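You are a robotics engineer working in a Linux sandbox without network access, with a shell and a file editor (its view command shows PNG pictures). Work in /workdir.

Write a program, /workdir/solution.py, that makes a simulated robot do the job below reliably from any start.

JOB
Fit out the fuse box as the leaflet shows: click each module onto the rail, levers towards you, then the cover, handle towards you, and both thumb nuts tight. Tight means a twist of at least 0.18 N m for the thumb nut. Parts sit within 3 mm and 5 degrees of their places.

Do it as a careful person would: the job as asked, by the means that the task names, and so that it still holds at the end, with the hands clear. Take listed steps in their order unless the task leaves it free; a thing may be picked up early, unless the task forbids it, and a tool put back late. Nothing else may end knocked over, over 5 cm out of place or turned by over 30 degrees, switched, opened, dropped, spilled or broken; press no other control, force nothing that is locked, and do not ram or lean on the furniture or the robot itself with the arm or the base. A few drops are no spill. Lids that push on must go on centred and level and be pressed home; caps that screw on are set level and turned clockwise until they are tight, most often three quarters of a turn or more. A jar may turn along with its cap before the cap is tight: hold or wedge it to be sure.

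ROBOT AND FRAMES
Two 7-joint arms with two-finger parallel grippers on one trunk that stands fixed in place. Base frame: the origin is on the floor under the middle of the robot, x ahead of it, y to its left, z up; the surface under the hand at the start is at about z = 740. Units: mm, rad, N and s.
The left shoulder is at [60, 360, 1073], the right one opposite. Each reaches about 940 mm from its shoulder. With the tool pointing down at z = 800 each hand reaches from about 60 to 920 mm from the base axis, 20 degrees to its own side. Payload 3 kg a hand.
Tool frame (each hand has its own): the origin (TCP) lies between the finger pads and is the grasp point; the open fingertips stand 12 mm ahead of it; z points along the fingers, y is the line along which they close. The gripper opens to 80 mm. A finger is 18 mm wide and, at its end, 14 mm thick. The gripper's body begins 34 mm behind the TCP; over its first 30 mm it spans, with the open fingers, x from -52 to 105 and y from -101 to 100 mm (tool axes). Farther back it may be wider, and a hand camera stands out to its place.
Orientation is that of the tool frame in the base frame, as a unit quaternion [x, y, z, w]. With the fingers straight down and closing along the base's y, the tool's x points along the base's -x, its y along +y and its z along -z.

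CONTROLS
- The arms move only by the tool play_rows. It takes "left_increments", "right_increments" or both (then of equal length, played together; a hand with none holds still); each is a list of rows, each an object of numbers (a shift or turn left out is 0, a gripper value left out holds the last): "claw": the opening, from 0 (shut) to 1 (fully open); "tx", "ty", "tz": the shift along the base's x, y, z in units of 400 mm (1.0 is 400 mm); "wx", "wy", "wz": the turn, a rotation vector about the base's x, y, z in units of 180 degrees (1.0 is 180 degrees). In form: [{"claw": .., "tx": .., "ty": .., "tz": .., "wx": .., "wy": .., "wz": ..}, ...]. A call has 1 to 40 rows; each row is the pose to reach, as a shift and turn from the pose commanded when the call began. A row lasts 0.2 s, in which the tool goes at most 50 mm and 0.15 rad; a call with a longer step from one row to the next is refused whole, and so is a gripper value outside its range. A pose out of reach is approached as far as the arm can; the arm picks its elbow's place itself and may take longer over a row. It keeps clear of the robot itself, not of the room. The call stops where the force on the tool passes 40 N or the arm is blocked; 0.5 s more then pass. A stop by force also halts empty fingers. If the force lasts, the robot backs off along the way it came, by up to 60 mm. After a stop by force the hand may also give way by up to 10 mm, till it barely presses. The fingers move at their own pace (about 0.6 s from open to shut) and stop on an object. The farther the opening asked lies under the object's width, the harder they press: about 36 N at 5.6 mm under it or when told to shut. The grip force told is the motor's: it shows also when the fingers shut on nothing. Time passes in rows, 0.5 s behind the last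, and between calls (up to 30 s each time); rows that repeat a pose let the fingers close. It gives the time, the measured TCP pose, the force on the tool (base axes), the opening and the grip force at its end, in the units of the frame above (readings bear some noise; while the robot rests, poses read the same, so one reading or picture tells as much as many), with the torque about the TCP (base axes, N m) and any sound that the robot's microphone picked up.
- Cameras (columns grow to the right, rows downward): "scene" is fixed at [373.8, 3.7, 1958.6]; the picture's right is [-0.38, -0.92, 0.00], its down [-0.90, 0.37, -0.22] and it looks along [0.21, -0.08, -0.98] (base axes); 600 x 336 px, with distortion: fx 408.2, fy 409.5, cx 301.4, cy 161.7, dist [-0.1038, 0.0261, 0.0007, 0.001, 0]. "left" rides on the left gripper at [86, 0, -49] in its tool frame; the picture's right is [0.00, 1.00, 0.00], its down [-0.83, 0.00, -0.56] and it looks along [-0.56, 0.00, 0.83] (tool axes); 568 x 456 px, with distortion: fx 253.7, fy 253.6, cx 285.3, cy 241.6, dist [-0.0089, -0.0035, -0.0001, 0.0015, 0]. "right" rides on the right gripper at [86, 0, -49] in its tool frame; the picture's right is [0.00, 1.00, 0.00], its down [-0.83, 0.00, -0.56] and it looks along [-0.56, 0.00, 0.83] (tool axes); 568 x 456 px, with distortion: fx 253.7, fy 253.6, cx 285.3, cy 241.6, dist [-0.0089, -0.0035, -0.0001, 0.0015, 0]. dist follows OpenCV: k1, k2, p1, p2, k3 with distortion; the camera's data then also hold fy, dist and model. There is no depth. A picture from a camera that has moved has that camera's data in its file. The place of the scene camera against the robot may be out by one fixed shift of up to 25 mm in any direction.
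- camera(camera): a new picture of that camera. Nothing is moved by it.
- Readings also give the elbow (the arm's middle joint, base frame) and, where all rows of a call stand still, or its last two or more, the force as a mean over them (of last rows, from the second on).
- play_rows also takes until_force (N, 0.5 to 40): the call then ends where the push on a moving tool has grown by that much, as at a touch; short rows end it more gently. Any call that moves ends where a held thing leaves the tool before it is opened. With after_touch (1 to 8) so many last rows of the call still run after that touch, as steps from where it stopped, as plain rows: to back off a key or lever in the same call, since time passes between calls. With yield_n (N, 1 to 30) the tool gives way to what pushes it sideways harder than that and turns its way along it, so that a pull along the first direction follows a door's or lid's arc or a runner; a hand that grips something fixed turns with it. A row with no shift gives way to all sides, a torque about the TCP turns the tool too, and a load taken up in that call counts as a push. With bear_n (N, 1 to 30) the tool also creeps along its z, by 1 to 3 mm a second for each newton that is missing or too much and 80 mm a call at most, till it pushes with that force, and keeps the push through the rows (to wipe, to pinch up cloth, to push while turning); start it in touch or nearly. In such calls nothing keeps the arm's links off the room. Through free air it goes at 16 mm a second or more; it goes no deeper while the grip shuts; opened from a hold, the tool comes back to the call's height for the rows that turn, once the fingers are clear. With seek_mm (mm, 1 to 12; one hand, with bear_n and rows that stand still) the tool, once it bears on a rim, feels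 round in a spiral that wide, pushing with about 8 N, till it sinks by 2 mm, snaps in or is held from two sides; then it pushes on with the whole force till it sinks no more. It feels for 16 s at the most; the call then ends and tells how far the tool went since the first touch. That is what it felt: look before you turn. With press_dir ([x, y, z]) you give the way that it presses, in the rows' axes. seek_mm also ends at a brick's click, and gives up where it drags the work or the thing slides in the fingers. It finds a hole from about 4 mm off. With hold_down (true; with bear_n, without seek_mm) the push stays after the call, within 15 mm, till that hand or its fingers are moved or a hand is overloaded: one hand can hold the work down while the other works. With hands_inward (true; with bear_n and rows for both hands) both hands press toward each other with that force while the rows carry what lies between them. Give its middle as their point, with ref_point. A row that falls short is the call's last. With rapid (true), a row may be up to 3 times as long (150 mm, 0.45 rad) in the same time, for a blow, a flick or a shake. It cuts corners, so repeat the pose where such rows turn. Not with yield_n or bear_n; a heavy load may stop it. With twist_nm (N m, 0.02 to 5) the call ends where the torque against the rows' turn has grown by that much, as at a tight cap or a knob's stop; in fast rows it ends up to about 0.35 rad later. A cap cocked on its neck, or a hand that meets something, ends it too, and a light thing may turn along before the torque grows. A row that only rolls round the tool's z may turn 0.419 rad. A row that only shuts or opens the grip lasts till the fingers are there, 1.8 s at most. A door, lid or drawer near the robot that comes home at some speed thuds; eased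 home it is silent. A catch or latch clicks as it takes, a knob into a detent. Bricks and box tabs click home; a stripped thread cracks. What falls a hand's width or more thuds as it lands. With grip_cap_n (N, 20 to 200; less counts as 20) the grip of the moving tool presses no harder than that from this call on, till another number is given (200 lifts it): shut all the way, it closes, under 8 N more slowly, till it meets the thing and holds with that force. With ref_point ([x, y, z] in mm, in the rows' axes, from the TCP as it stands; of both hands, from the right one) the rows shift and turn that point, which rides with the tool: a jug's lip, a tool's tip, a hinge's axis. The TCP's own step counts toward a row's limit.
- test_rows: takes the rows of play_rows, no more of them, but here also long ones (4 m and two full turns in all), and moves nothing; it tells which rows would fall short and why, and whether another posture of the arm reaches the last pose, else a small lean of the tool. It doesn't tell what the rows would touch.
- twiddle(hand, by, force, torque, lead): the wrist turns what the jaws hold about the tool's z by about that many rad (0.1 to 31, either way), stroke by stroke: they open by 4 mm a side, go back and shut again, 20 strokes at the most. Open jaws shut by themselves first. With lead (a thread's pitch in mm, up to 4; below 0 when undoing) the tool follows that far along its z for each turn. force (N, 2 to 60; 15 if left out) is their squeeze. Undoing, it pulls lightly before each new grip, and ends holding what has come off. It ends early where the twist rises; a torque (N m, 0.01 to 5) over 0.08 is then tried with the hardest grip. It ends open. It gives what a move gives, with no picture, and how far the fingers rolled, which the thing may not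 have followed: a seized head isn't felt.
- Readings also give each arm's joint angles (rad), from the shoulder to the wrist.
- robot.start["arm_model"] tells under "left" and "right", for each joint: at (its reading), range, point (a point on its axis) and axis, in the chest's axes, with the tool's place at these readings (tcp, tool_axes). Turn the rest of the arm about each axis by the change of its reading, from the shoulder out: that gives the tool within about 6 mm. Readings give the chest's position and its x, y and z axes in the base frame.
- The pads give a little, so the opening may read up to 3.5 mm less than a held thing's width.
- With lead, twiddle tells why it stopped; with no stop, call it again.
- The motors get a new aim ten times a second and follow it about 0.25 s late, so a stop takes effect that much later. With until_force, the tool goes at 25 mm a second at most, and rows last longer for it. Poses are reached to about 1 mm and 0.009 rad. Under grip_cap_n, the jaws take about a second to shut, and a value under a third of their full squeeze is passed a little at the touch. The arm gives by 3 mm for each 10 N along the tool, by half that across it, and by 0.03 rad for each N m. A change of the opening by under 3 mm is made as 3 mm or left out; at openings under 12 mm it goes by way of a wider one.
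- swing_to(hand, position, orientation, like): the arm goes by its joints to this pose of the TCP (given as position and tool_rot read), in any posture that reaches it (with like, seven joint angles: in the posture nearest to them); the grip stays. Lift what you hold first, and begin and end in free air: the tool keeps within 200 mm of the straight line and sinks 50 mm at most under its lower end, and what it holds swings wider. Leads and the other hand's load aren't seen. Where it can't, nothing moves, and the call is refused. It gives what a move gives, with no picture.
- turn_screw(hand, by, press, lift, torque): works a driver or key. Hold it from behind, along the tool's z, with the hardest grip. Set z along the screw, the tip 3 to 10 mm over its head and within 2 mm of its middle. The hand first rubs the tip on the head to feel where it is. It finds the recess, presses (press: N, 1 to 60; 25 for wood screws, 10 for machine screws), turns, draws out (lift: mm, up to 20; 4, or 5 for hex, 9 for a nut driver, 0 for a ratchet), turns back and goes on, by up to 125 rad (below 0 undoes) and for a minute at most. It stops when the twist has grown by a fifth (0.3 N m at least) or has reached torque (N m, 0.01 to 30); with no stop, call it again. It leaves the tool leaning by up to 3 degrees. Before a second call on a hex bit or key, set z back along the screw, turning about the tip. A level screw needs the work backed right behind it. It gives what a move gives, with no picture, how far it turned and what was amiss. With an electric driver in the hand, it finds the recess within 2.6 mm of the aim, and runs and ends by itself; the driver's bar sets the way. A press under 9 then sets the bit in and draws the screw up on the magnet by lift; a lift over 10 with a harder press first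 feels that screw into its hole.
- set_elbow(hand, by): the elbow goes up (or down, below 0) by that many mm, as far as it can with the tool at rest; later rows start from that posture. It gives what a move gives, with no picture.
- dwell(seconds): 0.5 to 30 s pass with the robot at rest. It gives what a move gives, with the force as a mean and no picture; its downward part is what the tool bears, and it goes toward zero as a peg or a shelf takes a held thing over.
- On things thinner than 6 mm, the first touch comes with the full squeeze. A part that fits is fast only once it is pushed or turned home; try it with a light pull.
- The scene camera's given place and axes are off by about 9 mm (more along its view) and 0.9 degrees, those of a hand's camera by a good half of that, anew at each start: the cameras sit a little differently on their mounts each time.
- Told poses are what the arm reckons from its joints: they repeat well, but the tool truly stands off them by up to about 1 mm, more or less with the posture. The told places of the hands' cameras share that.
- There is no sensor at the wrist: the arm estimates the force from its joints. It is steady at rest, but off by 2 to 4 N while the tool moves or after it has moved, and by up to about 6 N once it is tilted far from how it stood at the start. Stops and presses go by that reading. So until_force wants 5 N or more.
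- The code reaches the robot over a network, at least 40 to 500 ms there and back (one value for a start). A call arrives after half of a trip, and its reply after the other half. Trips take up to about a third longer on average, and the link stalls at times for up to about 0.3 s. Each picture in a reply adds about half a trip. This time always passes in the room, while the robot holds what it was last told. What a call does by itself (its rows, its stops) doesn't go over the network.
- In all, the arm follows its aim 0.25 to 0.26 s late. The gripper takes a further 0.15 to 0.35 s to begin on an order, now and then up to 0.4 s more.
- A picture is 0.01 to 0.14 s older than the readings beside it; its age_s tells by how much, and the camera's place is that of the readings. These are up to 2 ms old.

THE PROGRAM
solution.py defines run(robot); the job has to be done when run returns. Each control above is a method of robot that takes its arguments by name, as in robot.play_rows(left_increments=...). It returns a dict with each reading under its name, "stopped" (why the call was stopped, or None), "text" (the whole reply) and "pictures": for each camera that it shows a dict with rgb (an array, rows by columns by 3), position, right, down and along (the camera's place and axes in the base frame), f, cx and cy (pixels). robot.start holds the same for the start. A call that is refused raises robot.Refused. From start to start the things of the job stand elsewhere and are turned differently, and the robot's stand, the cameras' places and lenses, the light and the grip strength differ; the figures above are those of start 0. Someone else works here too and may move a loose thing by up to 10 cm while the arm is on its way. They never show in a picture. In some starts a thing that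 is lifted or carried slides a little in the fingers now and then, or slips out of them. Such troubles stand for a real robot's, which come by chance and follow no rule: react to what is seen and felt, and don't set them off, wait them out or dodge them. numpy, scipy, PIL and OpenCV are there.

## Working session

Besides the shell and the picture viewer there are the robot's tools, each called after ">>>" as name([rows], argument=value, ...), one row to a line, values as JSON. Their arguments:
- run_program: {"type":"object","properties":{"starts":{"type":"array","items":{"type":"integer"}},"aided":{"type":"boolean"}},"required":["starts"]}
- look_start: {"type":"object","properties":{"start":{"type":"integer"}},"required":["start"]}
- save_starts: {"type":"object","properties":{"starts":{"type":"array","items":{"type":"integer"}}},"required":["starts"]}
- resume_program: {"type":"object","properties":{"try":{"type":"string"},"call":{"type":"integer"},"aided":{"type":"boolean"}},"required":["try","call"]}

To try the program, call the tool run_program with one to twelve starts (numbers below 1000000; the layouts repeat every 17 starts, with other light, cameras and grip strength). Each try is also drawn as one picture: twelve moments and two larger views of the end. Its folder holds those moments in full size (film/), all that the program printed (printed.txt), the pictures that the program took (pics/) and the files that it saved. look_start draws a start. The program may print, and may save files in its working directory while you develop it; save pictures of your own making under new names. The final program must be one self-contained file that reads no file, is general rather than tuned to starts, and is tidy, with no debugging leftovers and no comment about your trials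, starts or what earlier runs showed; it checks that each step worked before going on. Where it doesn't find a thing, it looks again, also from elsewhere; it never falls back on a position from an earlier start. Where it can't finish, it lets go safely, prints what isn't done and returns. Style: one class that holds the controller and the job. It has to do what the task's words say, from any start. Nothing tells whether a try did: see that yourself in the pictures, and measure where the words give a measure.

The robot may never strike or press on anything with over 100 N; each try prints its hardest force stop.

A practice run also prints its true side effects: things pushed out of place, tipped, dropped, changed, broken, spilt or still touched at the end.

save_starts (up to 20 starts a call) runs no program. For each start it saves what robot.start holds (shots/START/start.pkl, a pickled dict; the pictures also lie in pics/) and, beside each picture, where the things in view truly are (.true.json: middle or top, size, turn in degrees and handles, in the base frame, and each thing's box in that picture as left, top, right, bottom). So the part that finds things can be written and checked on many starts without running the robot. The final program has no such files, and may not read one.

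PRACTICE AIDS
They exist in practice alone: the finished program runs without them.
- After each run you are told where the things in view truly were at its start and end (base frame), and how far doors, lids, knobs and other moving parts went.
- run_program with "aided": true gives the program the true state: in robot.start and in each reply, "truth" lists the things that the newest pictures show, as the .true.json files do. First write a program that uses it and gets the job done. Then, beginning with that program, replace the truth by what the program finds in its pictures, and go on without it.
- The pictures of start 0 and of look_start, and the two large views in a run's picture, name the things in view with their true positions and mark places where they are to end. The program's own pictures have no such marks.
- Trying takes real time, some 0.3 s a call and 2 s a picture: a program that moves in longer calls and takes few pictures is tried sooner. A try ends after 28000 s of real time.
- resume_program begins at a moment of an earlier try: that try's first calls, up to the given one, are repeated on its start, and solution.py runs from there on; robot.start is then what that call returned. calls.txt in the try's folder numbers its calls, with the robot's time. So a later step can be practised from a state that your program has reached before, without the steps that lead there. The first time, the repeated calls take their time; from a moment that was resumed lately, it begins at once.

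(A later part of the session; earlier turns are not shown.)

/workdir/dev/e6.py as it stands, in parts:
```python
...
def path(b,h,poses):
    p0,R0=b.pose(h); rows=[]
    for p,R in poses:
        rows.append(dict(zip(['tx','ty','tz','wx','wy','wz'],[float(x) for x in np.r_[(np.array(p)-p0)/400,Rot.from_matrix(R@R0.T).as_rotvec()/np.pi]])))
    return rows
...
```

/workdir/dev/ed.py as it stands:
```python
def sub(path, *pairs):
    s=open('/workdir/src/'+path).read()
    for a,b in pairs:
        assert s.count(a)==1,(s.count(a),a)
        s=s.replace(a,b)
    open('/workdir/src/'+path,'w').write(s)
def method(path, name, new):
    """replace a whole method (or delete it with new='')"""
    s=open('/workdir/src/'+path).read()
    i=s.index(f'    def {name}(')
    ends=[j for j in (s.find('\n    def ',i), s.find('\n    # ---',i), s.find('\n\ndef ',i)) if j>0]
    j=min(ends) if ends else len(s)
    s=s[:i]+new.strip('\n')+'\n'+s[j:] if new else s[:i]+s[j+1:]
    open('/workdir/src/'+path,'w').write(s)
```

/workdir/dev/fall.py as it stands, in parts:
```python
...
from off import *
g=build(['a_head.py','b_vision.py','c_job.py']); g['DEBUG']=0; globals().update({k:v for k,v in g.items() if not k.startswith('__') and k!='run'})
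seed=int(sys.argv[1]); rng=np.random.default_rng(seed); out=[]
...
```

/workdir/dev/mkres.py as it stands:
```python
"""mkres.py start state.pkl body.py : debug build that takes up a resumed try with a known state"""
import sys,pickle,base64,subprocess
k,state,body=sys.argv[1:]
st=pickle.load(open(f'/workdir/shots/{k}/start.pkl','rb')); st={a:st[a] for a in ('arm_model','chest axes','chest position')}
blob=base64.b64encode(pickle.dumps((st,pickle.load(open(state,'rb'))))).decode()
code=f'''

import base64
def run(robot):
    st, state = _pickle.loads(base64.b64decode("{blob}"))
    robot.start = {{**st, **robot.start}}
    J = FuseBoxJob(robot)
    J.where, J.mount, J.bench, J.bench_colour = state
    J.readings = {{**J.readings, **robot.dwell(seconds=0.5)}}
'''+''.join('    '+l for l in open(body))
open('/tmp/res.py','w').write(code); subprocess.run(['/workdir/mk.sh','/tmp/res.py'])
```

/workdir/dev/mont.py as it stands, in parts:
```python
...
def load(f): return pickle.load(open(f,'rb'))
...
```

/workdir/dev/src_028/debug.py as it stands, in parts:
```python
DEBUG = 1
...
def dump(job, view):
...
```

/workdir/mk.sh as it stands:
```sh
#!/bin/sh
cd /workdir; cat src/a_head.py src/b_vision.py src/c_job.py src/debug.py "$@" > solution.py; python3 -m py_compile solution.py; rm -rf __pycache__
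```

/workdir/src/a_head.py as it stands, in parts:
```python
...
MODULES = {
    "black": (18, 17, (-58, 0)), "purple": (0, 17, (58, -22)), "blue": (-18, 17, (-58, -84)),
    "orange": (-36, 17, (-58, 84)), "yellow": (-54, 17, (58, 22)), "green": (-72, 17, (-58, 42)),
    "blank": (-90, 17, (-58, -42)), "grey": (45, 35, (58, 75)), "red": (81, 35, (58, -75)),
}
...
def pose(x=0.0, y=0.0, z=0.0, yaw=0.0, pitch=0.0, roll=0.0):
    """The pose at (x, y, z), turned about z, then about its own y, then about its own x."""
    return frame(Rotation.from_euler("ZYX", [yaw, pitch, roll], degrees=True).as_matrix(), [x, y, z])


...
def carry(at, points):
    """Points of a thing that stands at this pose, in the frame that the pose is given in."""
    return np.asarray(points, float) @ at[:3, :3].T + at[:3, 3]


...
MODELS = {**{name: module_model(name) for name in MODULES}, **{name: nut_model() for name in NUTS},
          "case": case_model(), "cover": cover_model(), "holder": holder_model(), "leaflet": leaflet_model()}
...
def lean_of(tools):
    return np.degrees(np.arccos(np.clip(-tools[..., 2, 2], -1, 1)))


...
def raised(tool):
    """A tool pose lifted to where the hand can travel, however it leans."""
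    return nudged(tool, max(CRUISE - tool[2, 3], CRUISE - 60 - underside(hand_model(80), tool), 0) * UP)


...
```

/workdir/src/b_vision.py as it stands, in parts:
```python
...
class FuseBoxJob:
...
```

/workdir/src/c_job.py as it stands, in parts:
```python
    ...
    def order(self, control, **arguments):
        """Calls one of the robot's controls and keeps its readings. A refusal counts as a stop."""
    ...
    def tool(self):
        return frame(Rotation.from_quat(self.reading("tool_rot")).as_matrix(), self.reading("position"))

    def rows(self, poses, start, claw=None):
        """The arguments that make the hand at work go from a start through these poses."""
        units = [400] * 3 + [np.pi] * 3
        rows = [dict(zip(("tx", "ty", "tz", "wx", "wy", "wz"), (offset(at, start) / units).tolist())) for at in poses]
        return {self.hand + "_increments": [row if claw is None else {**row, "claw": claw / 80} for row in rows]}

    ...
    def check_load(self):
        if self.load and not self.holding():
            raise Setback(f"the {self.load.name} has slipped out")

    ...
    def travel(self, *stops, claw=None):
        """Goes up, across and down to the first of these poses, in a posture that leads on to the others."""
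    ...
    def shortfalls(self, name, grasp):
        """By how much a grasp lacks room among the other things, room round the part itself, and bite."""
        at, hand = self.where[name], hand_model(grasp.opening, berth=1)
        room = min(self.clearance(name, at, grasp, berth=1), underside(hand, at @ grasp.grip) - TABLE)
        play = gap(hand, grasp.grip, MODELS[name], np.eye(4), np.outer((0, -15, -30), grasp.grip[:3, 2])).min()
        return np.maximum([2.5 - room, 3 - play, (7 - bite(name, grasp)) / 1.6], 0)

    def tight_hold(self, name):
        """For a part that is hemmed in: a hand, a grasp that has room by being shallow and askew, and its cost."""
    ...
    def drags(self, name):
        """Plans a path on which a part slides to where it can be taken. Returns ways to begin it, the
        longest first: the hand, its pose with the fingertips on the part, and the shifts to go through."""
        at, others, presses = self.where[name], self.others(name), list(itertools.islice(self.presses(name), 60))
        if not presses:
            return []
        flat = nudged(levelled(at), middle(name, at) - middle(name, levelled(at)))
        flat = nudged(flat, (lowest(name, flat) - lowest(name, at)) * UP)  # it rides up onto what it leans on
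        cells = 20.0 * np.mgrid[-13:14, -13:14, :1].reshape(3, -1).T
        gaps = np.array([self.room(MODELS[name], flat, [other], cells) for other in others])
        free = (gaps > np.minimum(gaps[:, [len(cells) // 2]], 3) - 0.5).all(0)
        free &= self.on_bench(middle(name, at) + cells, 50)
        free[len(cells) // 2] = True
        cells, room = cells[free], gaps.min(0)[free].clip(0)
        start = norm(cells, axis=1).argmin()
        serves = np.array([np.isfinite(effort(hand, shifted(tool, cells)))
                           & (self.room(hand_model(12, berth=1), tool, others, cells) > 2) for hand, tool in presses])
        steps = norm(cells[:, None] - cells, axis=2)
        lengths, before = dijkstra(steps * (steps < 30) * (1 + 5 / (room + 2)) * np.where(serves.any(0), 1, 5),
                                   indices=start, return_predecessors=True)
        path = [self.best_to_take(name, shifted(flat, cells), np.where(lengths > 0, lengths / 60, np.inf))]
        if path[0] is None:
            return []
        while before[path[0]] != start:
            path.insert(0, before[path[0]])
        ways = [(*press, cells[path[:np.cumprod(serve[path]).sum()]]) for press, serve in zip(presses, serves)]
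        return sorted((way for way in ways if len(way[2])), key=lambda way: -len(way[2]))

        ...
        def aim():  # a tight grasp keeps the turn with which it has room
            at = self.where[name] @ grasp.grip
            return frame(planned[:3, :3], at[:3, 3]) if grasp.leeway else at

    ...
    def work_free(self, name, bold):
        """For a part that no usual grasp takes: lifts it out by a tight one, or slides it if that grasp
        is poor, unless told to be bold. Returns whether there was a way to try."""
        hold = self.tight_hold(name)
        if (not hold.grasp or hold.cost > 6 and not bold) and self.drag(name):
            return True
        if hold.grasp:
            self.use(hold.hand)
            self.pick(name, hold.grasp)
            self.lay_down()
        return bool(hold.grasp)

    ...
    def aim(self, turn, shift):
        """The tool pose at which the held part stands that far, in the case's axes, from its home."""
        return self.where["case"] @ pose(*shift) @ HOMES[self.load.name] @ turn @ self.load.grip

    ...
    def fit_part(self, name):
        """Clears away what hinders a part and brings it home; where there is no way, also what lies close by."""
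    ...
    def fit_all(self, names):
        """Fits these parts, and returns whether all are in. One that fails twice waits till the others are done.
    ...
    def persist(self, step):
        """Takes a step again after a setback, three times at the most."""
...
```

```bash
cd /workdir/dev; export OMP_NUM_THREADS=1 OPENBLAS_NUM_THREADS=1; python3 - <<'E'
from ed import *
sub('c_job.py',("""        free = (gaps > np.minimum(gaps[:, [len(cells) // 2]], 3) - 0.5).all(0)
""","""        berths = [[-1.5 if other in ("case", *self.fitted) else 3] for other in others]  # it may graze what is firm
        free = (gaps > np.minimum(gaps[:, [len(cells) // 2]], berths) - 0.5).all(0)
"""))
E
(python3 fall4.py 1 10 & python3 fall4.py 2 3 41; wait)
cat > /tmp/body.py <<'E'
J.fitted=['black']; J.hand='right'; J.unsure=True
print(J.fit_part('purple'))
E
python3 mkres.py 309 /tmp/s309.pkl /tmp/body.py
```

```text
2 3 8 green case x 674 mid [ -31. -100.   32.] presses 26 STUCK 4
1 10 3 yellow case x 746 mid [-26. -92.  32.] drag [40.  0.] lean 0 TIGHT 0.0 7
2 41 16 yellow case x 674 mid [-28. -90.  32.] drag [40.  0.] lean 0 TIGHT 0.0 7
```

>>> resume_program(try="028_start309", call=112, aided=true)

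```text
start 309: the program ran to its end; ended at 478 s after 168 calls; force stops 0; side effects: none; picture: runs/033_start309/film.png
truly, at the start (base frame, mm): fuse box case middle [745.0, -99.0, 779.0], turned -90.0 degrees; fuse box cover middle [808.0, -471.0, 755.0], turned -91.0 degrees; red isolator middle [798.0, 146.0, 784.0], turned -88.0 degrees; grey trip switch middle [569.0, 389.0, 758.0], turned 94.0 degrees; black breaker middle [680.0, 217.0, 784.0], turned -88.0 degrees; purple breaker middle [797.0, 199.0, 784.0], turned -88.0 degrees; blue breaker middle [683.0, 133.0, 784.0], turned -88.0 degrees; orange breaker middle [678.0, 301.0, 784.0], turned -88.0 degrees; yellow breaker middle [795.0, 243.0, 784.0], turned -88.0 degrees; green breaker middle [679.0, 259.0, 784.0], turned -88.0 degrees; blank module middle [503.0, 19.0, 749.0], turned 106.0 degrees; thumb nut middle [524.0, -338.0, 748.0], turned 1.0 degrees; thumb nut middle [593.0, -372.0, 748.0], turned -45.0 degrees; breaker holder middle [738.0, 219.0, 752.0], turned -88.0 degrees
truly, at the end (base frame, mm): fuse box case middle [745.0, -99.0, 779.0], turned -90.0 degrees; fuse box cover middle [808.0, -471.0, 755.0], turned -91.0 degrees; red isolator middle [798.0, 146.0, 784.0], turned -88.0 degrees; grey trip switch middle [569.0, 389.0, 758.0], turned 94.0 degrees; black breaker middle [746.0, -81.0, 797.0], turned -90.0 degrees; purple breaker middle [746.0, -99.0, 797.0], turned -90.0 degrees; blue breaker middle [683.0, 133.0, 784.0], turned -88.0 degrees; orange breaker middle [678.0, 301.0, 784.0], turned -88.0 degrees; yellow breaker middle [795.0, 243.0, 784.0], turned -88.0 degrees; green breaker middle [679.0, 259.0, 784.0], turned -88.0 degrees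; blank module middle [503.0, 19.0, 749.0], turned 106.0 degrees; thumb nut middle [524.0, -338.0, 748.0], turned 1.0 degrees; thumb nut middle [593.0, -372.0, 748.0], turned -45.0 degrees; leaflet middle [1038.0, -77.0, 873.0], turned -90.0 degrees; breaker holder middle [738.0, 219.0, 752.0], turned -88.0 degrees
1  0.8 -0.3] w 58.5 {'until_force': 8}
      > r [570.6 -78.7 800.7] miss [ 0.   0.   0.   0.1 -0.  -0. ] F [-0.1  0.7 -0.3] w 44.5 
      > r [570.6 -78.7 830.7] miss [-0.6  0.  -0.8  0.   0.   0. ] F [ 0.5  0.4 -1.7] w 44.5 
      > r [570.  -78.7 920. ] miss [-0.2 -0.3  0.3 -0.1  0.2 -0.1] F [-1.5  1.2 -1.7] w 44.5 
  plan purple weighed (2, 2) cpu 38
      0 right part [572. -81. 860.] [-0. -0.  1.] grip [ 0.  -3.3 60.6] w 45 lean 0 yaw -46 posture [497.  43. 119.] cost 0.0
      1 right part [746. -99. 759.] [-0. -0.  1.] grip [ 0.  -3.3 60.6] w 45 lean 0 yaw 90 posture [647.  50. -24.] cost 0.14
      > r [ 745.8 -104.7  920. ] miss [ 0.2 -0.2 -0.6  0.1  0.1 -0.4] F [-2.4  1.  -0.8] w 44.5 swing [ 0.36  0.73  0.    1.38 -0.01  1.04 -1.21] got [ 0.33  0.73  0.04  1.38 -0.04  1.04 -1.19] 
      > r [ 745.8 -104.7  909.7] miss [-0.5 -0.4  0.5  0.1  0.1  0.1] F [ 0.4  0.1 -0.2] w 44.5 
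      > r [ 745.8 -104.7  909.7] miss [ 0.2  0.7 -0.   0.1  0.1  0.1] F [ 0.7 -0.1 -0.5] w 44.5 
    grip purple 0.89 [51, 56, 55, 54, 55, 55, 30, 54, 16, 22, 11, 29] [ 1.04  0.06 -0.98  0.25  0.68 -0.21]
    case 0.84 340 [745.18 -98.92 741.08] -0.17
      > r [ 745.5 -104.3  833.7] miss [ 0.2  0.3 -0.1 -0.3 -0.   0.4] F [-0.3  0.9  0.1] w 44.5 {'until_force': 8}
    still 0.88
      > r [ 745.5 -101.8  827.7] miss [-0.4 -0.4  0.4 -0.3 -0.  -0.1] F [-0.8  1.   0. ] w 44.5 
      > r [ 745.5 -101.8  825.1] miss [ 0.6 -0.5  1.5  0.1 -0.4 -0. ] F [-0.6 -3.2  3.4] w 44.5 
      > r [ 745.5 -101.8  823.6] miss [ 1.  -0.5  2.2 -0.1 -0.2 -0. ] F [ 0.5 -1.4  8. ] w 44.5 
      > r [ 745.5 -101.8  822.8] miss [ 1.  -0.6  2.6  0.  -0.  -0. ] F [ 1.3 -3.4 11.2] w 44.5 
      > r [ 745.5 -101.8  822.4] miss [ 0.6 -0.4  1.8 -0.1 -0.2 -0. ] F [ 1.3 -3.9 12.1] w 44.5 
      > r [ 745.5 -101.8  821.2] miss [ 0.5 -0.3  2.6 -0.1 -0.2 -0. ] F [ 0.3 -4.8 17.1] w 44.5 
      > r [ 745.5 -101.8  820.8] miss [ 0.7 -0.2  2.4 -0.3 -0.2 -0. ] F [-0.6 -6.9 21.7] w 44.5 
      > r [ 745.5 -101.8  820.2] miss [ 0.3  0.2 -0.4  0.2 -0.   0.1] F [ 1.3 -5.7 21. ] w 44.5  heard: snap
    pressed 0.13 True
      > r [ 750.6 -103.6  832.5] miss [ -4.8   1.9 -12.6   0.5   1.1   0.1] F [-3.  -0.7  3.1] w 44.5 
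      > r [ 745.8 -101.7  819.9] miss [-0.1  0.  -0.1  0.   0.   0. ] F [0.3 0.8 1.4] w 57.8 
      > r [ 745.9 -102.3  872.8] miss [ 0.7  0.5 -0.3  0.   0.   0. ] F [-0.1  0.4  0.6] w 57.8 
    case 0.79 354 [745.1  -98.42 741.04] -0.14
    seated purple 0.99 [ 0.32  0.4   0.08  0.71 -0.01  0.19]
True
```

```bash
cd /workdir/dev; grep -v -E "swing \[|found (case|assembly|leaflet|cover|blue|orange|yellow|green|red|holder|grey|blank|first|second)" ../runs/033_start309/printed.txt | cut -c1-210 | head -50
cat > /tmp/body.py <<'E'
J.fitted=['black','purple','blue','orange','yellow','green','blank']; J.hand='left'
print(J.fit_part('grey'))
E
python3 mkres.py 307 /tmp/s307.pkl /tmp/body.py
```

```text
    found purple 0.84 0.64 [ 732.5 -151.9  774.3] [ 0.01 -0.99  0.12] -130 of 1
      > r [ 400.3 -559.8 1049.7] miss [-0.1 -0.1  0.1  0.   0.   0. ] F [-0.7  1.4 -0.7] w 54.1 
    found purple 0.94 0.5 [ 732.3 -151.2  774.3] [ 0.01 -0.99  0.12] -131 of 1
      > r [ 726.3 -186.4  832.7] miss [ 0.1  0.2  0.8 -0.   0.1 -0.1] F [1.3 0.5 0.2] w 54.1 
    found purple 0.94 0.39 [ 732.3 -151.2  774.3] [ 0.   -0.99  0.13] -130 of 1
      > r [ 727.1 -191.9  788.2] miss [ 0.4  0.7 -0.4 -0.   0.1 -0.1] F [-0.8 -0.3  1. ] w 54.1 {'until_force': 8}
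      > r [ 727.5 -191.2  787.8] miss [-0.1  0.1 -0.2  0.1  0.1  0.4] F [-1.3 -1.2  1.5] w 45.6 
      > r [ 727.4 -191.1  817.6] miss [-0.1 -0.5 -0.2 -0.1 -0.   0. ] F [-0.3 -0.4 -3.3] w 45.6 
      > r [ 727.3 -191.6  920. ] miss [-0.3  0.3 -0.1  0.  -0.4  0. ] F [-0.4  0.2  0.2] w 45.6 
      > r [446.2 184.1 740. ] miss [ 1.   0.  22.   0.2 -0.4 -0.5] F [-0.7 -1.9 -0.3] w 45.6 {'until_force': 8} stopped in row 35 (right hand): the force on the tool changed by as much as was asked; the command
      > r [446.2 184.1 740. ] miss [ 0.8  0.3 21.8  0.3 -0.3 -0.5] F [-1.2  0.7 -0.2] w 45.6 {'until_force': 8} stopped in row 3 (right hand): the force on the tool changed by as much as was asked; the commande
      > r [447.  184.4 761.8] miss [ 0.   0.1 -0.1 -0.4  0.4  0.1] F [-0.8  0.7  0.4] w 53.7 
      > r [446.  190.  814.4] miss [-0.3 -1.3  0.3 -0.  -0.  -0.1] F [ 0.   1.4 -0.3] w 53.7 
      > r [445.7 188.7 920. ] miss [ 0.6 -0.2 -0.4  0.   0.   0. ] F [-0.9  0.8 -0.7] w 79.6 
    found purple 0.75 0.95 [451.7 225.  748.2] [ 0. -1. -0.] -130 of 1
  plan purple weighed (10, 4) cpu 22
      0 right part [452. 225. 748.] [ 0. -1. -0.] grip [ 0.  -7.9 60.5] w 45 lean 13 yaw -220 posture [624.  43. -60.] cost 0.62
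      247 right part [570. -80. 740.] [0. 0. 1.] grip [ 0.  -7.9 60.5] w 45 lean 77 yaw -225 posture [540.  80.  20.] cost 2.66
      247 right part [570. -80. 740.] [0. 0. 1.] grip [ 0. -3. 61.] w 45 lean 0 yaw -45 posture [497.  29. 119.] cost 0.25
      1 right part [746. -99. 759.] [ 0. -0.  1.] grip [ 0. -3. 61.] w 45 lean 0 yaw 90 posture [646.  50. -24.] cost 0.41
      > r [ 399.7 -560.3 1049.9] miss [0.  0.1 0.1 0.  0.  0. ] F [0.5 0.1 0.3] w 57.5 
    found purple 0.94 0.75 [450.8 225.6 748.5] [-0. -1.  0.] -131 of 1
      > r [504.4 179.5 800.3] miss [-0.3  0.5 -0.1  0.3 -0.   0.3] F [0.4 0.5 1.3] w 57.5 
    found purple 0.6 0.33 [449.4 225.9 748.6] [ 0. -1.  0.] -130 of 18
      > r [495.5 186.9 756.6] miss [-0.8  0.2 -0.2 -0.1 -0.1 -0.3] F [ 1.2 -0.3  0.8] w 57.5 {'until_force': 8}
      > r [494.7 187.1 756.4] miss [ 0.  -0.1  0.1  0.1 -0.  -0. ] F [ 0.7 -0.1  0.8] w 44.5 
      > r [494.7 187.  786.5] miss [ 0.5 -0.4  0.4 -0.  -0.1 -0. ] F [ 0.2  1.  -1.5] w 44.5 
      > r [495.2 186.6 920. ] miss [-0.7 -0.3 -6.1 -0.4 -0.   0.1] F [0.  0.6 0.2] w 30.6  stopped in row 4 (right hand): the held thing left the tool; the commanded pose is now the measured one
[352 s] Setback: the purple has slipped out.
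      > r [501.2 180.8 952.9] miss [ 0.3 -0.2  0.1  0.1 -0.1 -0. ] F [0.  0.8 0.2] w 0.0 
      > r [501.5 180.6 953. ] miss [ 0.   0.1 -0.1  0.   0.   0. ] F [0.  0.6 0.2] w 79.6 
    found purple 0.74 0.95 [489.3 215.2 748.3] [ 0. -1. -0.] -136 of 3
  plan purple weighed (10, 4) cpu 34
      0 right part [489. 215. 748.] [ 0. -1. -0.] grip [ 0.  -7.9 60.5] w 45 lean 13 yaw -226 posture [633.  43. -57.] cost 0.52
      247 right part [570. -80. 740.] [0. 0. 1.] grip [ 0.  -7.9 60.5] w 45 lean 77 yaw -225 posture [540.  80.  20.] cost 2.66
      247 right part [570. -80. 740.] [0. 0. 1.] grip [ 0. -3. 61.] w 45 lean 0 yaw -45 posture [497.  29. 119.] cost 0.25
      1 right part [746. -99. 759.] [-0. -0.  1.] grip [ 0. -3. 61.] w 45 lean 0 yaw 90 posture [647.  50. -24.] cost 0.41
      > r [ 399.7 -560.  1049.8] miss [ 0.2  0.  -0.1  0.   0.   0. ] F [-0.8  1.   0.9] w 57.5 
    found purple 0.91 0.74 [488.2 215.3 748.5] [ 0. -1. -0.] -136 of 1
      > r [537.3 164.7 800.3] miss [ 0.3  0.5  1.   0.2 -0.  -0. ] F [-0.3  0.6  0.7] w 57.5 
    found purple 0.72 0.31 [487.1 217.1 748.9] [-0.   -1.    0.06] -136 of 18
      > r [528.8 174.1 760.3] miss [-0.2 -0.9 -1.2 -0.2  0.   0.1] F [1.1 0.6 1.2] w 57.5 {'until_force': 8}
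      > r [528.6 173.2 759.1] miss [ 0.2 -0.2  0.2 -0.1  0.   0. ] F [0.9 0.4 1.9] w 44.5 
      > r [528.8 173.  789.3] miss [-0.2 -0.2  0.1  0.   0.   0. ] F [ 0.6 -0.5 -0.9] w 44.5 
      > r [528.6 172.8 920. ] miss [-0.1  0.8 -0.1  0.   0.   0. ] F [ 0.5  0.6 -0.9] w 44.5 
  plan purple weighed (10, 4) cpu 36
      0 right part [486. 217. 910.] [ 0.  -1.   0.1] grip [ 0.  -6.9 61.2] w 45 lean 10 yaw -226 posture [623.  56. -49.] cost 0.0
      247 right part [570. -80. 740.] [0. 0. 1.] grip [ 0.  -6.9 61.2] w 45 lean 77 yaw -225 posture [540.  80.  20.] cost 2.57
      247 right part [570. -80. 740.] [0. 0. 1.] grip [ 0. -3. 61.] w 45 lean 0 yaw -45 posture [497.  29. 119.] cost 0.15
      1 right part [746. -99. 759.] [-0. -0.  1.] grip [ 0. -3. 61.] w 45 lean 0 yaw 90 posture [647.  50. -24.] cost 0.31
```

>>> resume_program(try="028_start307", call=292, aided=true)

```text
start 307: the program ran to its end; ended at 574 s after 77 calls; force stops 0; side effects: none; picture: runs/034_start307/film.png
truly, at the start (base frame, mm): fuse box case middle [710.0, 7.0, 779.0], turned -90.0 degrees; fuse box cover middle [814.0, -428.0, 755.0], turned -127.0 degrees; red isolator middle [768.0, 247.0, 784.0], turned -90.0 degrees; grey trip switch middle [902.0, 449.0, 758.0], turned 169.0 degrees; black breaker middle [652.0, 322.0, 784.0], turned -90.0 degrees; purple breaker middle [768.0, 300.0, 784.0], turned -90.0 degrees; blue breaker middle [652.0, 238.0, 784.0], turned -90.0 degrees; orange breaker middle [652.0, 406.0, 784.0], turned -90.0 degrees; yellow breaker middle [768.0, 344.0, 784.0], turned -90.0 degrees; green breaker middle [652.0, 364.0, 784.0], turned -90.0 degrees; blank module middle [497.0, 254.0, 749.0], turned 97.0 degrees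; thumb nut middle [504.0, -208.0, 748.0], turned 54.0 degrees; thumb nut middle [617.0, -236.0, 748.0], turned 18.0 degrees; breaker holder middle [710.0, 322.0, 752.0], turned -90.0 degrees; leaflet middle [999.0, 15.0, 873.0], turned -89.0 degrees
truly, at the end (base frame, mm): fuse box case middle [710.0, 7.0, 779.0], turned -90.0 degrees; fuse box cover middle [814.0, -428.0, 755.0], turned -127.0 degrees; grey trip switch middle [710.0, 52.0, 797.0], turned -90.0 degrees; black breaker middle [711.0, 25.0, 797.0], turned -90.0 degrees; purple breaker middle [711.0, 7.0, 797.0], turned -90.0 degrees; blue breaker middle [710.0, -10.0, 797.0], turned -90.0 degrees; orange breaker middle [710.0, -28.0, 797.0], turned -90.0 degrees; yellow breaker middle [710.0, -46.0, 797.0], turned -90.0 degrees; green breaker middle [711.0, -64.0, 797.0], turned -90.0 degrees; blank module middle [710.0, -84.0, 794.0], turned 90.0 degrees; thumb nut middle [504.0, -208.0, 748.0], turned 54.0 degrees; thumb nut middle [617.0, -236.0, 748.0], turned 18.0 degrees; leaflet middle [999.0, 15.0, 873.0], turned -89.0 degrees; breaker holder middle [710.0, 322.0, 752.0], turned -90.0 degrees
480.7   0.9 800.9] miss [ 0.6 -0.1 -0.5 -0.  -0.   0.2] F [-1.2 -0.1  1. ] w 58.1 {'until_force': 8}
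      > l [481.3   0.8 800.4] miss [ 0.   0.1  0.1 -0.1 -0.1 -0. ] F [-1.5  0.4  1.4] w 44.9 
      > l [481.3   0.9 830.5] miss [-0.3  0.1 -0.1  0.1  0.1  0. ] F [-1.7 -0.7 -2.9] w 44.9 
      > l [481.   1. 920.] miss [ 0.5  0.3 -0.4  0.   0.   0. ] F [-1.6 -0.4 -4.7] w 44.9 
  plan grey weighed (2, 2) cpu 9
      0 left part [481.   1. 859.] [0. 0. 1.] grip [ 0.  -0.6 60.6] w 45 lean 0 yaw 0 posture [468.  41.  85.] cost 0.0
      1 left part [710.  53. 759.] [-0. -0.  1.] grip [ 0.  -0.6 60.6] w 45 lean 0 yaw -90 posture [633.  48. -20.] cost 0.0
      > l [710.3  54.9 920. ] miss [ 0.3  0.2  0.1 -0.  -0.   0.3] F [-2.1 -2.1 -1.6] w 44.9 swing [ 0.44  0.68 -0.    1.46  0.01  1.   -1.14] got [ 0.41  0.68  0.03  1.46 -0.01  1.   -1.12] 
      > l [710.3  54.9 909.4] miss [-0.7 -0.5  0.3 -0.  -0.  -0.2] F [-1.1 -1.5 -2.2] w 44.9 
      > l [710.3  54.9 909.4] miss [ 0.2  0.4 -0.3 -0.  -0.  -0.2] F [-0.7 -1.6 -2.7] w 44.9 
    grip grey 0.91 [71, 77, 77, 78, 76, 77, 77, 77, 49, 23, 37, 27] [-0.53  0.16  1.42  0.02  0.93  0.02]
    case 0.9 238 [710.21   6.34 739.41] 0.09
      > l [709.9  54.8 834.4] miss [ 1.   0.2  0.5  0.1 -0.1  0.2] F [-2.   0.4 -1.1] w 44.9 {'until_force': 8}
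    still 0.95
      > l [709.9  52.3 828.4] miss [-0.5 -0.4 -0.4  0.1  0.   0.2] F [-2.3  0.6 -1.7] w 44.9 
      > l [709.9  52.3 825. ] miss [ 0.3 -0.4  1.7  0.1  0.  -0.3] F [-2.5  0.3  2.5] w 44.9 
      > l [709.9  52.3 823.7] miss [ 0.3  0.3  2.  -0.6  0.1 -0.3] F [-2.9 -1.1  5.1] w 44.9 
      > l [709.9  52.3 822.7] miss [-0.  -0.4  2.4  0.1 -0.   0.2] F [-2.7  1.  10.5] w 44.9 
      > l [709.9  52.3 822.1] miss [ 0.2 -0.3  2.3  0.1 -0.1  0.1] F [-5.   0.2 14.3] w 44.9 
      > l [709.9  52.3 821.4] miss [ 0.3 -0.3  2.5 -0.   0.   0.1] F [-6.4  0.6 17.9] w 44.9 
      > l [709.9  52.3 820.9] miss [-0.2 -0.2  1.7 -0.1 -0.2  0.1] F [-5.4  0.3 19.1] w 44.9 
      > l [709.9  52.3 819.6] miss [ 0.4 -0.6  0.8  0.3  0.  -0.1] F [-6.1  0.8 21. ] w 44.9  heard: snap
    pressed 0.01 True
      > l [711.3  49.5 833.8] miss [ -1.1   2.3 -13.5   0.3   0.    0.3] F [-3.6 -0.1 -0.8] w 44.9 
      > l [710.2  51.8 820.3] miss [ 0.   0.   0.1 -0.1 -0.1 -0.5] F [-2.3  0.4 -0.4] w 58.1 
      > l [710.1  52.4 873.4] miss [-0.5 -0.4  0.2 -0.1  0.1 -0. ] F [-1.5 -0.3 -0.3] w 58.1 
    case 0.86 491 [710.35   6.83 739.28] 0.06
    seated grey 0.88 [ 0.08 -1.12  0.3  -0.88 -0.29 -0.11]
True
```

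```bash
cd /workdir; grep -v -E "^      >|found (case|assembly|leaflet|cover|blue|orange|yellow|green|red|holder|blank|first|second)" runs/034_start307/printed.txt | cut -c1-250 | head -50
```

```text
  drag grey left [942.46 420.79 789.94] lean 42.0 (array(713.91), array(25.95), np.float64(-73.25608326539884)) [[-20.0, 20.0], [-40.0, 40.0], [-60.0, 60.0], [-80.0, 80.0], [-100.0, 80.0], [-120.0, 80.0], [-140.0, 80.0]]
    found grey 0.95 0.47 [932.1 422.8 757.5] [-0. -1. -0.] -99 of 1
    found grey 0.96 0.53 [794.1 503.4 757.5] [-0. -1. -0.] -100 of 1
  plan grey weighed (6, 6) cpu 4
      0 left part [794. 503. 757.] [-0. -1. -0.] grip [36.  -7.9 23. ] w 46 lean 13 yaw -100 posture [667.  47. -49.] cost 1.55
      98 left part [480. 122. 758.] [ 0. -1.  0.] grip [36.  -7.9 23. ] w 46 lean 13 yaw 0 posture [469.  36.  61.] cost 1.39
      98 left part [480. 122. 758.] [ 0. -1.  0.] grip [ 0.  -1.8 64. ] w 45 lean 52 yaw 90 posture [412.  51.  61.] cost 1.2
      4 left part [480.   0. 740.] [0. 0. 1.] grip [ 0.  -1.8 64. ] w 45 lean 38 yaw -180 posture [ 587.   75. -113.] cost 0.7
      4 left part [480.   0. 740.] [0. 0. 1.] grip [ 0.  0. 61.] w 45 lean 0 yaw 0 posture [470.  27.  86.] cost 0.12
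      1 left part [710.  53. 759.] [-0. -0.  1.] grip [ 0.  0. 61.] w 45 lean 0 yaw -90 posture [633.  48. -20.] cost 0.0
    found grey 0.94 0.52 [792.6 502.7 757.5] [-0. -1. -0.] -100 of 1
    found grey 0.92 0.46 [793.3 502.9 757.4] [-0. -1. -0.] -100 of 1
  plan grey weighed (6, 6) cpu 5
      0 left part [793. 503. 912.] [-0. -1. -0.] grip [36.1 -8.  23. ] w 46 lean 13 yaw -100 posture [659.  58. -52.] cost 0.0
      98 left part [480. 122. 758.] [ 0. -1.  0.] grip [36.1 -8.  23. ] w 46 lean 13 yaw 0 posture [470.  36.  61.] cost 1.39
      98 left part [480. 122. 758.] [ 0. -1.  0.] grip [ 0.  -1.8 64. ] w 45 lean 52 yaw 90 posture [412.  51.  61.] cost 1.2
      4 left part [480.   0. 740.] [0. 0. 1.] grip [ 0.  -1.8 64. ] w 45 lean 38 yaw -180 posture [ 587.   75. -113.] cost 0.7
      4 left part [480.   0. 740.] [0. 0. 1.] grip [ 0.  0. 61.] w 45 lean 0 yaw 0 posture [470.  27.  86.] cost 0.12
      1 left part [710.  53. 759.] [-0. -0.  1.] grip [ 0.  0. 61.] w 45 lean 0 yaw -90 posture [633.  48. -20.] cost 0.0
    grip grey 0.77 [40, 36, 38, 8, 41, 1, 37, 0, 20, 7, 40, 7] [-0.19 -0.14  0.86 -0.04 -0.46 -0.22]
  plan grey weighed (4, 4) cpu 6
      0 left part [480. 122. 758.] [ 0. -1.  0.] grip [ 0.  -1.8 64. ] w 45 lean 52 yaw 90 posture [412.  51.  61.] cost 1.2
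      4 left part [480.   0. 740.] [0. 0. 1.] grip [ 0.  -1.8 64. ] w 45 lean 38 yaw -180 posture [ 587.   75. -113.] cost 0.7
      4 left part [480.   0. 740.] [0. 0. 1.] grip [ 0.  0. 61.] w 45 lean 0 yaw 0 posture [470.  27.  86.] cost 0.12
      1 left part [710.  53. 759.] [-0. -0.  1.] grip [ 0.  0. 61.] w 45 lean 0 yaw -90 posture [633.  48. -20.] cost 0.0
    found grey 0.96 0.44 [479.9 121.  757.5] [-0. -1. -0.] 0 of 1
    found grey 0.94 0.35 [480.  121.1 757.5] [-0. -1. -0.] 0 of 1
  plan grey weighed (4, 4) cpu 8
      0 left part [479. 122. 919.] [-0. -1.  0.] grip [ 0.  -1.2 63.2] w 45 lean 52 yaw -269 posture [363.  54.  85.] cost 0.0
      4 left part [480.   0. 740.] [0. 0. 1.] grip [ 0.  -1.2 63.2] w 45 lean 38 yaw -180 posture [ 587.   75. -113.] cost 0.7
      4 left part [480.   0. 740.] [0. 0. 1.] grip [ 0.  0. 61.] w 45 lean 0 yaw 0 posture [470.  27.  86.] cost 0.12
      1 left part [710.  53. 759.] [-0. -0.  1.] grip [ 0.  0. 61.] w 45 lean 0 yaw -90 posture [633.  48. -20.] cost 0.0
    grip grey 0.86 [46, 36, 38, 48, 38, 49, 48, 10, 11, 16, 5, 11] [-0.36 -0.02  0.95  0.07  0.04 -0.04]
  plan grey weighed (2, 2) cpu 9
      0 left part [480.   0. 740.] [0. 0. 1.] grip [ 0.  0. 61.] w 45 lean 0 yaw 0 posture [470.  27.  86.] cost 0.12
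      1 left part [710.  53. 759.] [-0. -0.  1.] grip [ 0.  0. 61.] w 45 lean 0 yaw -90 posture [633.  48. -20.] cost 0.0
    found grey 0.95 0.18 [480.7   0.8 740. ] [ 0. -0.  1.] 90 of 1
    found grey 0.94 0.25 [480.8   0.9 739.9] [ 0. -0.  1.] 90 of 1
  plan grey weighed (2, 2) cpu 9
      0 left part [481.   1. 859.] [0. 0. 1.] grip [ 0.  -0.6 60.6] w 45 lean 0 yaw 0 posture [468.  41.  85.] cost 0.0
      1 left part [710.  53. 759.] [-0. -0.  1.] grip [ 0.  -0.6 60.6] w 45 lean 0 yaw -90 posture [633.  48. -20.] cost 0.0
    grip grey 0.91 [71, 77, 77, 78, 76, 77, 77, 77, 49, 23, 37, 27] [-0.53  0.16  1.42  0.02  0.93  0.02]
    case 0.9 238 [710.21   6.34 739.41] 0.09
    still 0.95
    pressed 0.01 True
    case 0.86 491 [710.35   6.83 739.28] 0.06
    seated grey 0.88 [ 0.08 -1.12  0.3  -0.88 -0.29 -0.11]
True
```

```bash
cd /workdir; mkdir -p dev/src_034; cp src/* dev/src_034/; cat > dev/stress2.py <<'E'


# ---- practice harness: lets modules go over the case on purpose, to exercise the recovery
TIME_LIMIT = 1350
_S = {}
_click_in, _work_free, _look = FuseBoxJob.click_in, FuseBoxJob.work_free, FuseBoxJob.look


def click_in(self, name, turn):
    if "rng" not in _S:
        _S["rng"] = rng = np.random.default_rng(int(abs(self.robot.start["left_position"][0]) * 10 + self.robot.start["pictures"]["scene"]["f"] * 100))
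        _S["plan"] = {each for each in MODULES if rng.random() < 0.6}
    if name in _S["plan"]:
        _S["plan"].remove(name)
        rng = _S["rng"]
        at = self.aim(turn, (rng.normal(0, 20), rng.normal(10, 45), 100)) @ pose(yaw=rng.normal(0, 25), pitch=rng.normal(0, 12))
        self.travel(raised(at))
        print("STRESS DROP", name, (inv(self.where["case"]) @ self.tool())[:3, 3], "t", self.readings["time_s"])
        self.order("play_rows", **self.rows([self.tool()] * 3, self.tool(), self.load.width + 12))
        self.check_load()
    return _click_in(self, name, turn)


def work_free(self, name, bold):
    local = inv(self.where["case"]) @ self.where[name]
    print("WORK FREE", name, carry(local, MODELS[name].middle), local[2, :3], "t", self.readings["time_s"])
    dump(self, _S["view"])
    done = _work_free(self, name, bold)
    print("WORKED FREE", done)
    return done


def look(self):
    _S["view"] = _look(self)
    return _S["view"]


def run(robot):
    job = FuseBoxJob(robot)
    job.persist(job.begin)
    print("ALL IN", job.fit_all(MODULES), job.fitted)
    job.persist(job.park)


FuseBoxJob.click_in, FuseBoxJob.work_free, FuseBoxJob.look = click_in, work_free, look
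E
python3 - <<'E'
import sys; sys.path.insert(0,'dev')
from ed import *
sub('c_job.py',("""        hold = self.tight_hold(name)
""","""        hold = self.tight_hold(name)
        if DEBUG: print("  tight", name, hold.hand, round(hold.cost, 1), hold.grasp and (hold.grasp.width, hold.grasp.opening, hold.grasp.grip[:3, 3], self.shortfalls(name, hold.grasp), lean_of(self.where[name] @ hold.grasp.grip)))
"""))
E
./mk.sh dev/stress2.py; cd dev; export OMP_NUM_THREADS=1 OPENBLAS_NUM_THREADS=1; python3 dry.py 17 22 25 2>&1 | cut -c1-300 | grep -v Fitted
```

```text
[544 s] The fuse box is fitted out.
0 cpu 22 sim 544 bla:r45/0 pur:l45/0 pur:r45/0 blu:r45/0 ora:r45/12 yel:l45/0 yel:r45/0 gre:r45/0 bla:l45/0 bla:l45/13 via via bla:r45/0 gre:l45/13 REFUSED via via gre:r45/0 red:l45/1 cov:r14/0 fir:r25/0 sec:r25/0
[542 s] The fuse box is fitted out.
5 cpu 22 sim 542 bla:r45/2 pur:l45/1 pur:r45/0 blu:r45/1 ora:r45/1 yel:l45/2 yel:r45/0 gre:r45/2 gre:l45/29 via via bla:l45/14 via via bla:r45/0 gre:r45/0 red:l45/10 via via red:l45/0 cov:r14/0 via via fir:r25/0 sec:r25/0
[640 s] The fuse box is fitted out.
8 cpu 25 sim 640 bla:r45/0 pur:l45/1 pur:r45/0 blu:r45/0 ora:r45/12 yel:l45/0 yel:r45/0 gre:r45/0 bla:l46/0 bla:l45/13 via via bla:r45/0 gre:l46/13 gre:l45/52 REFUSED via via gre:r45/0 red:l45/46 via REFUSED via via via red:r45/0 cov:r14/0 fir:r25/0 sec:l25/12 sec:r25/0
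```

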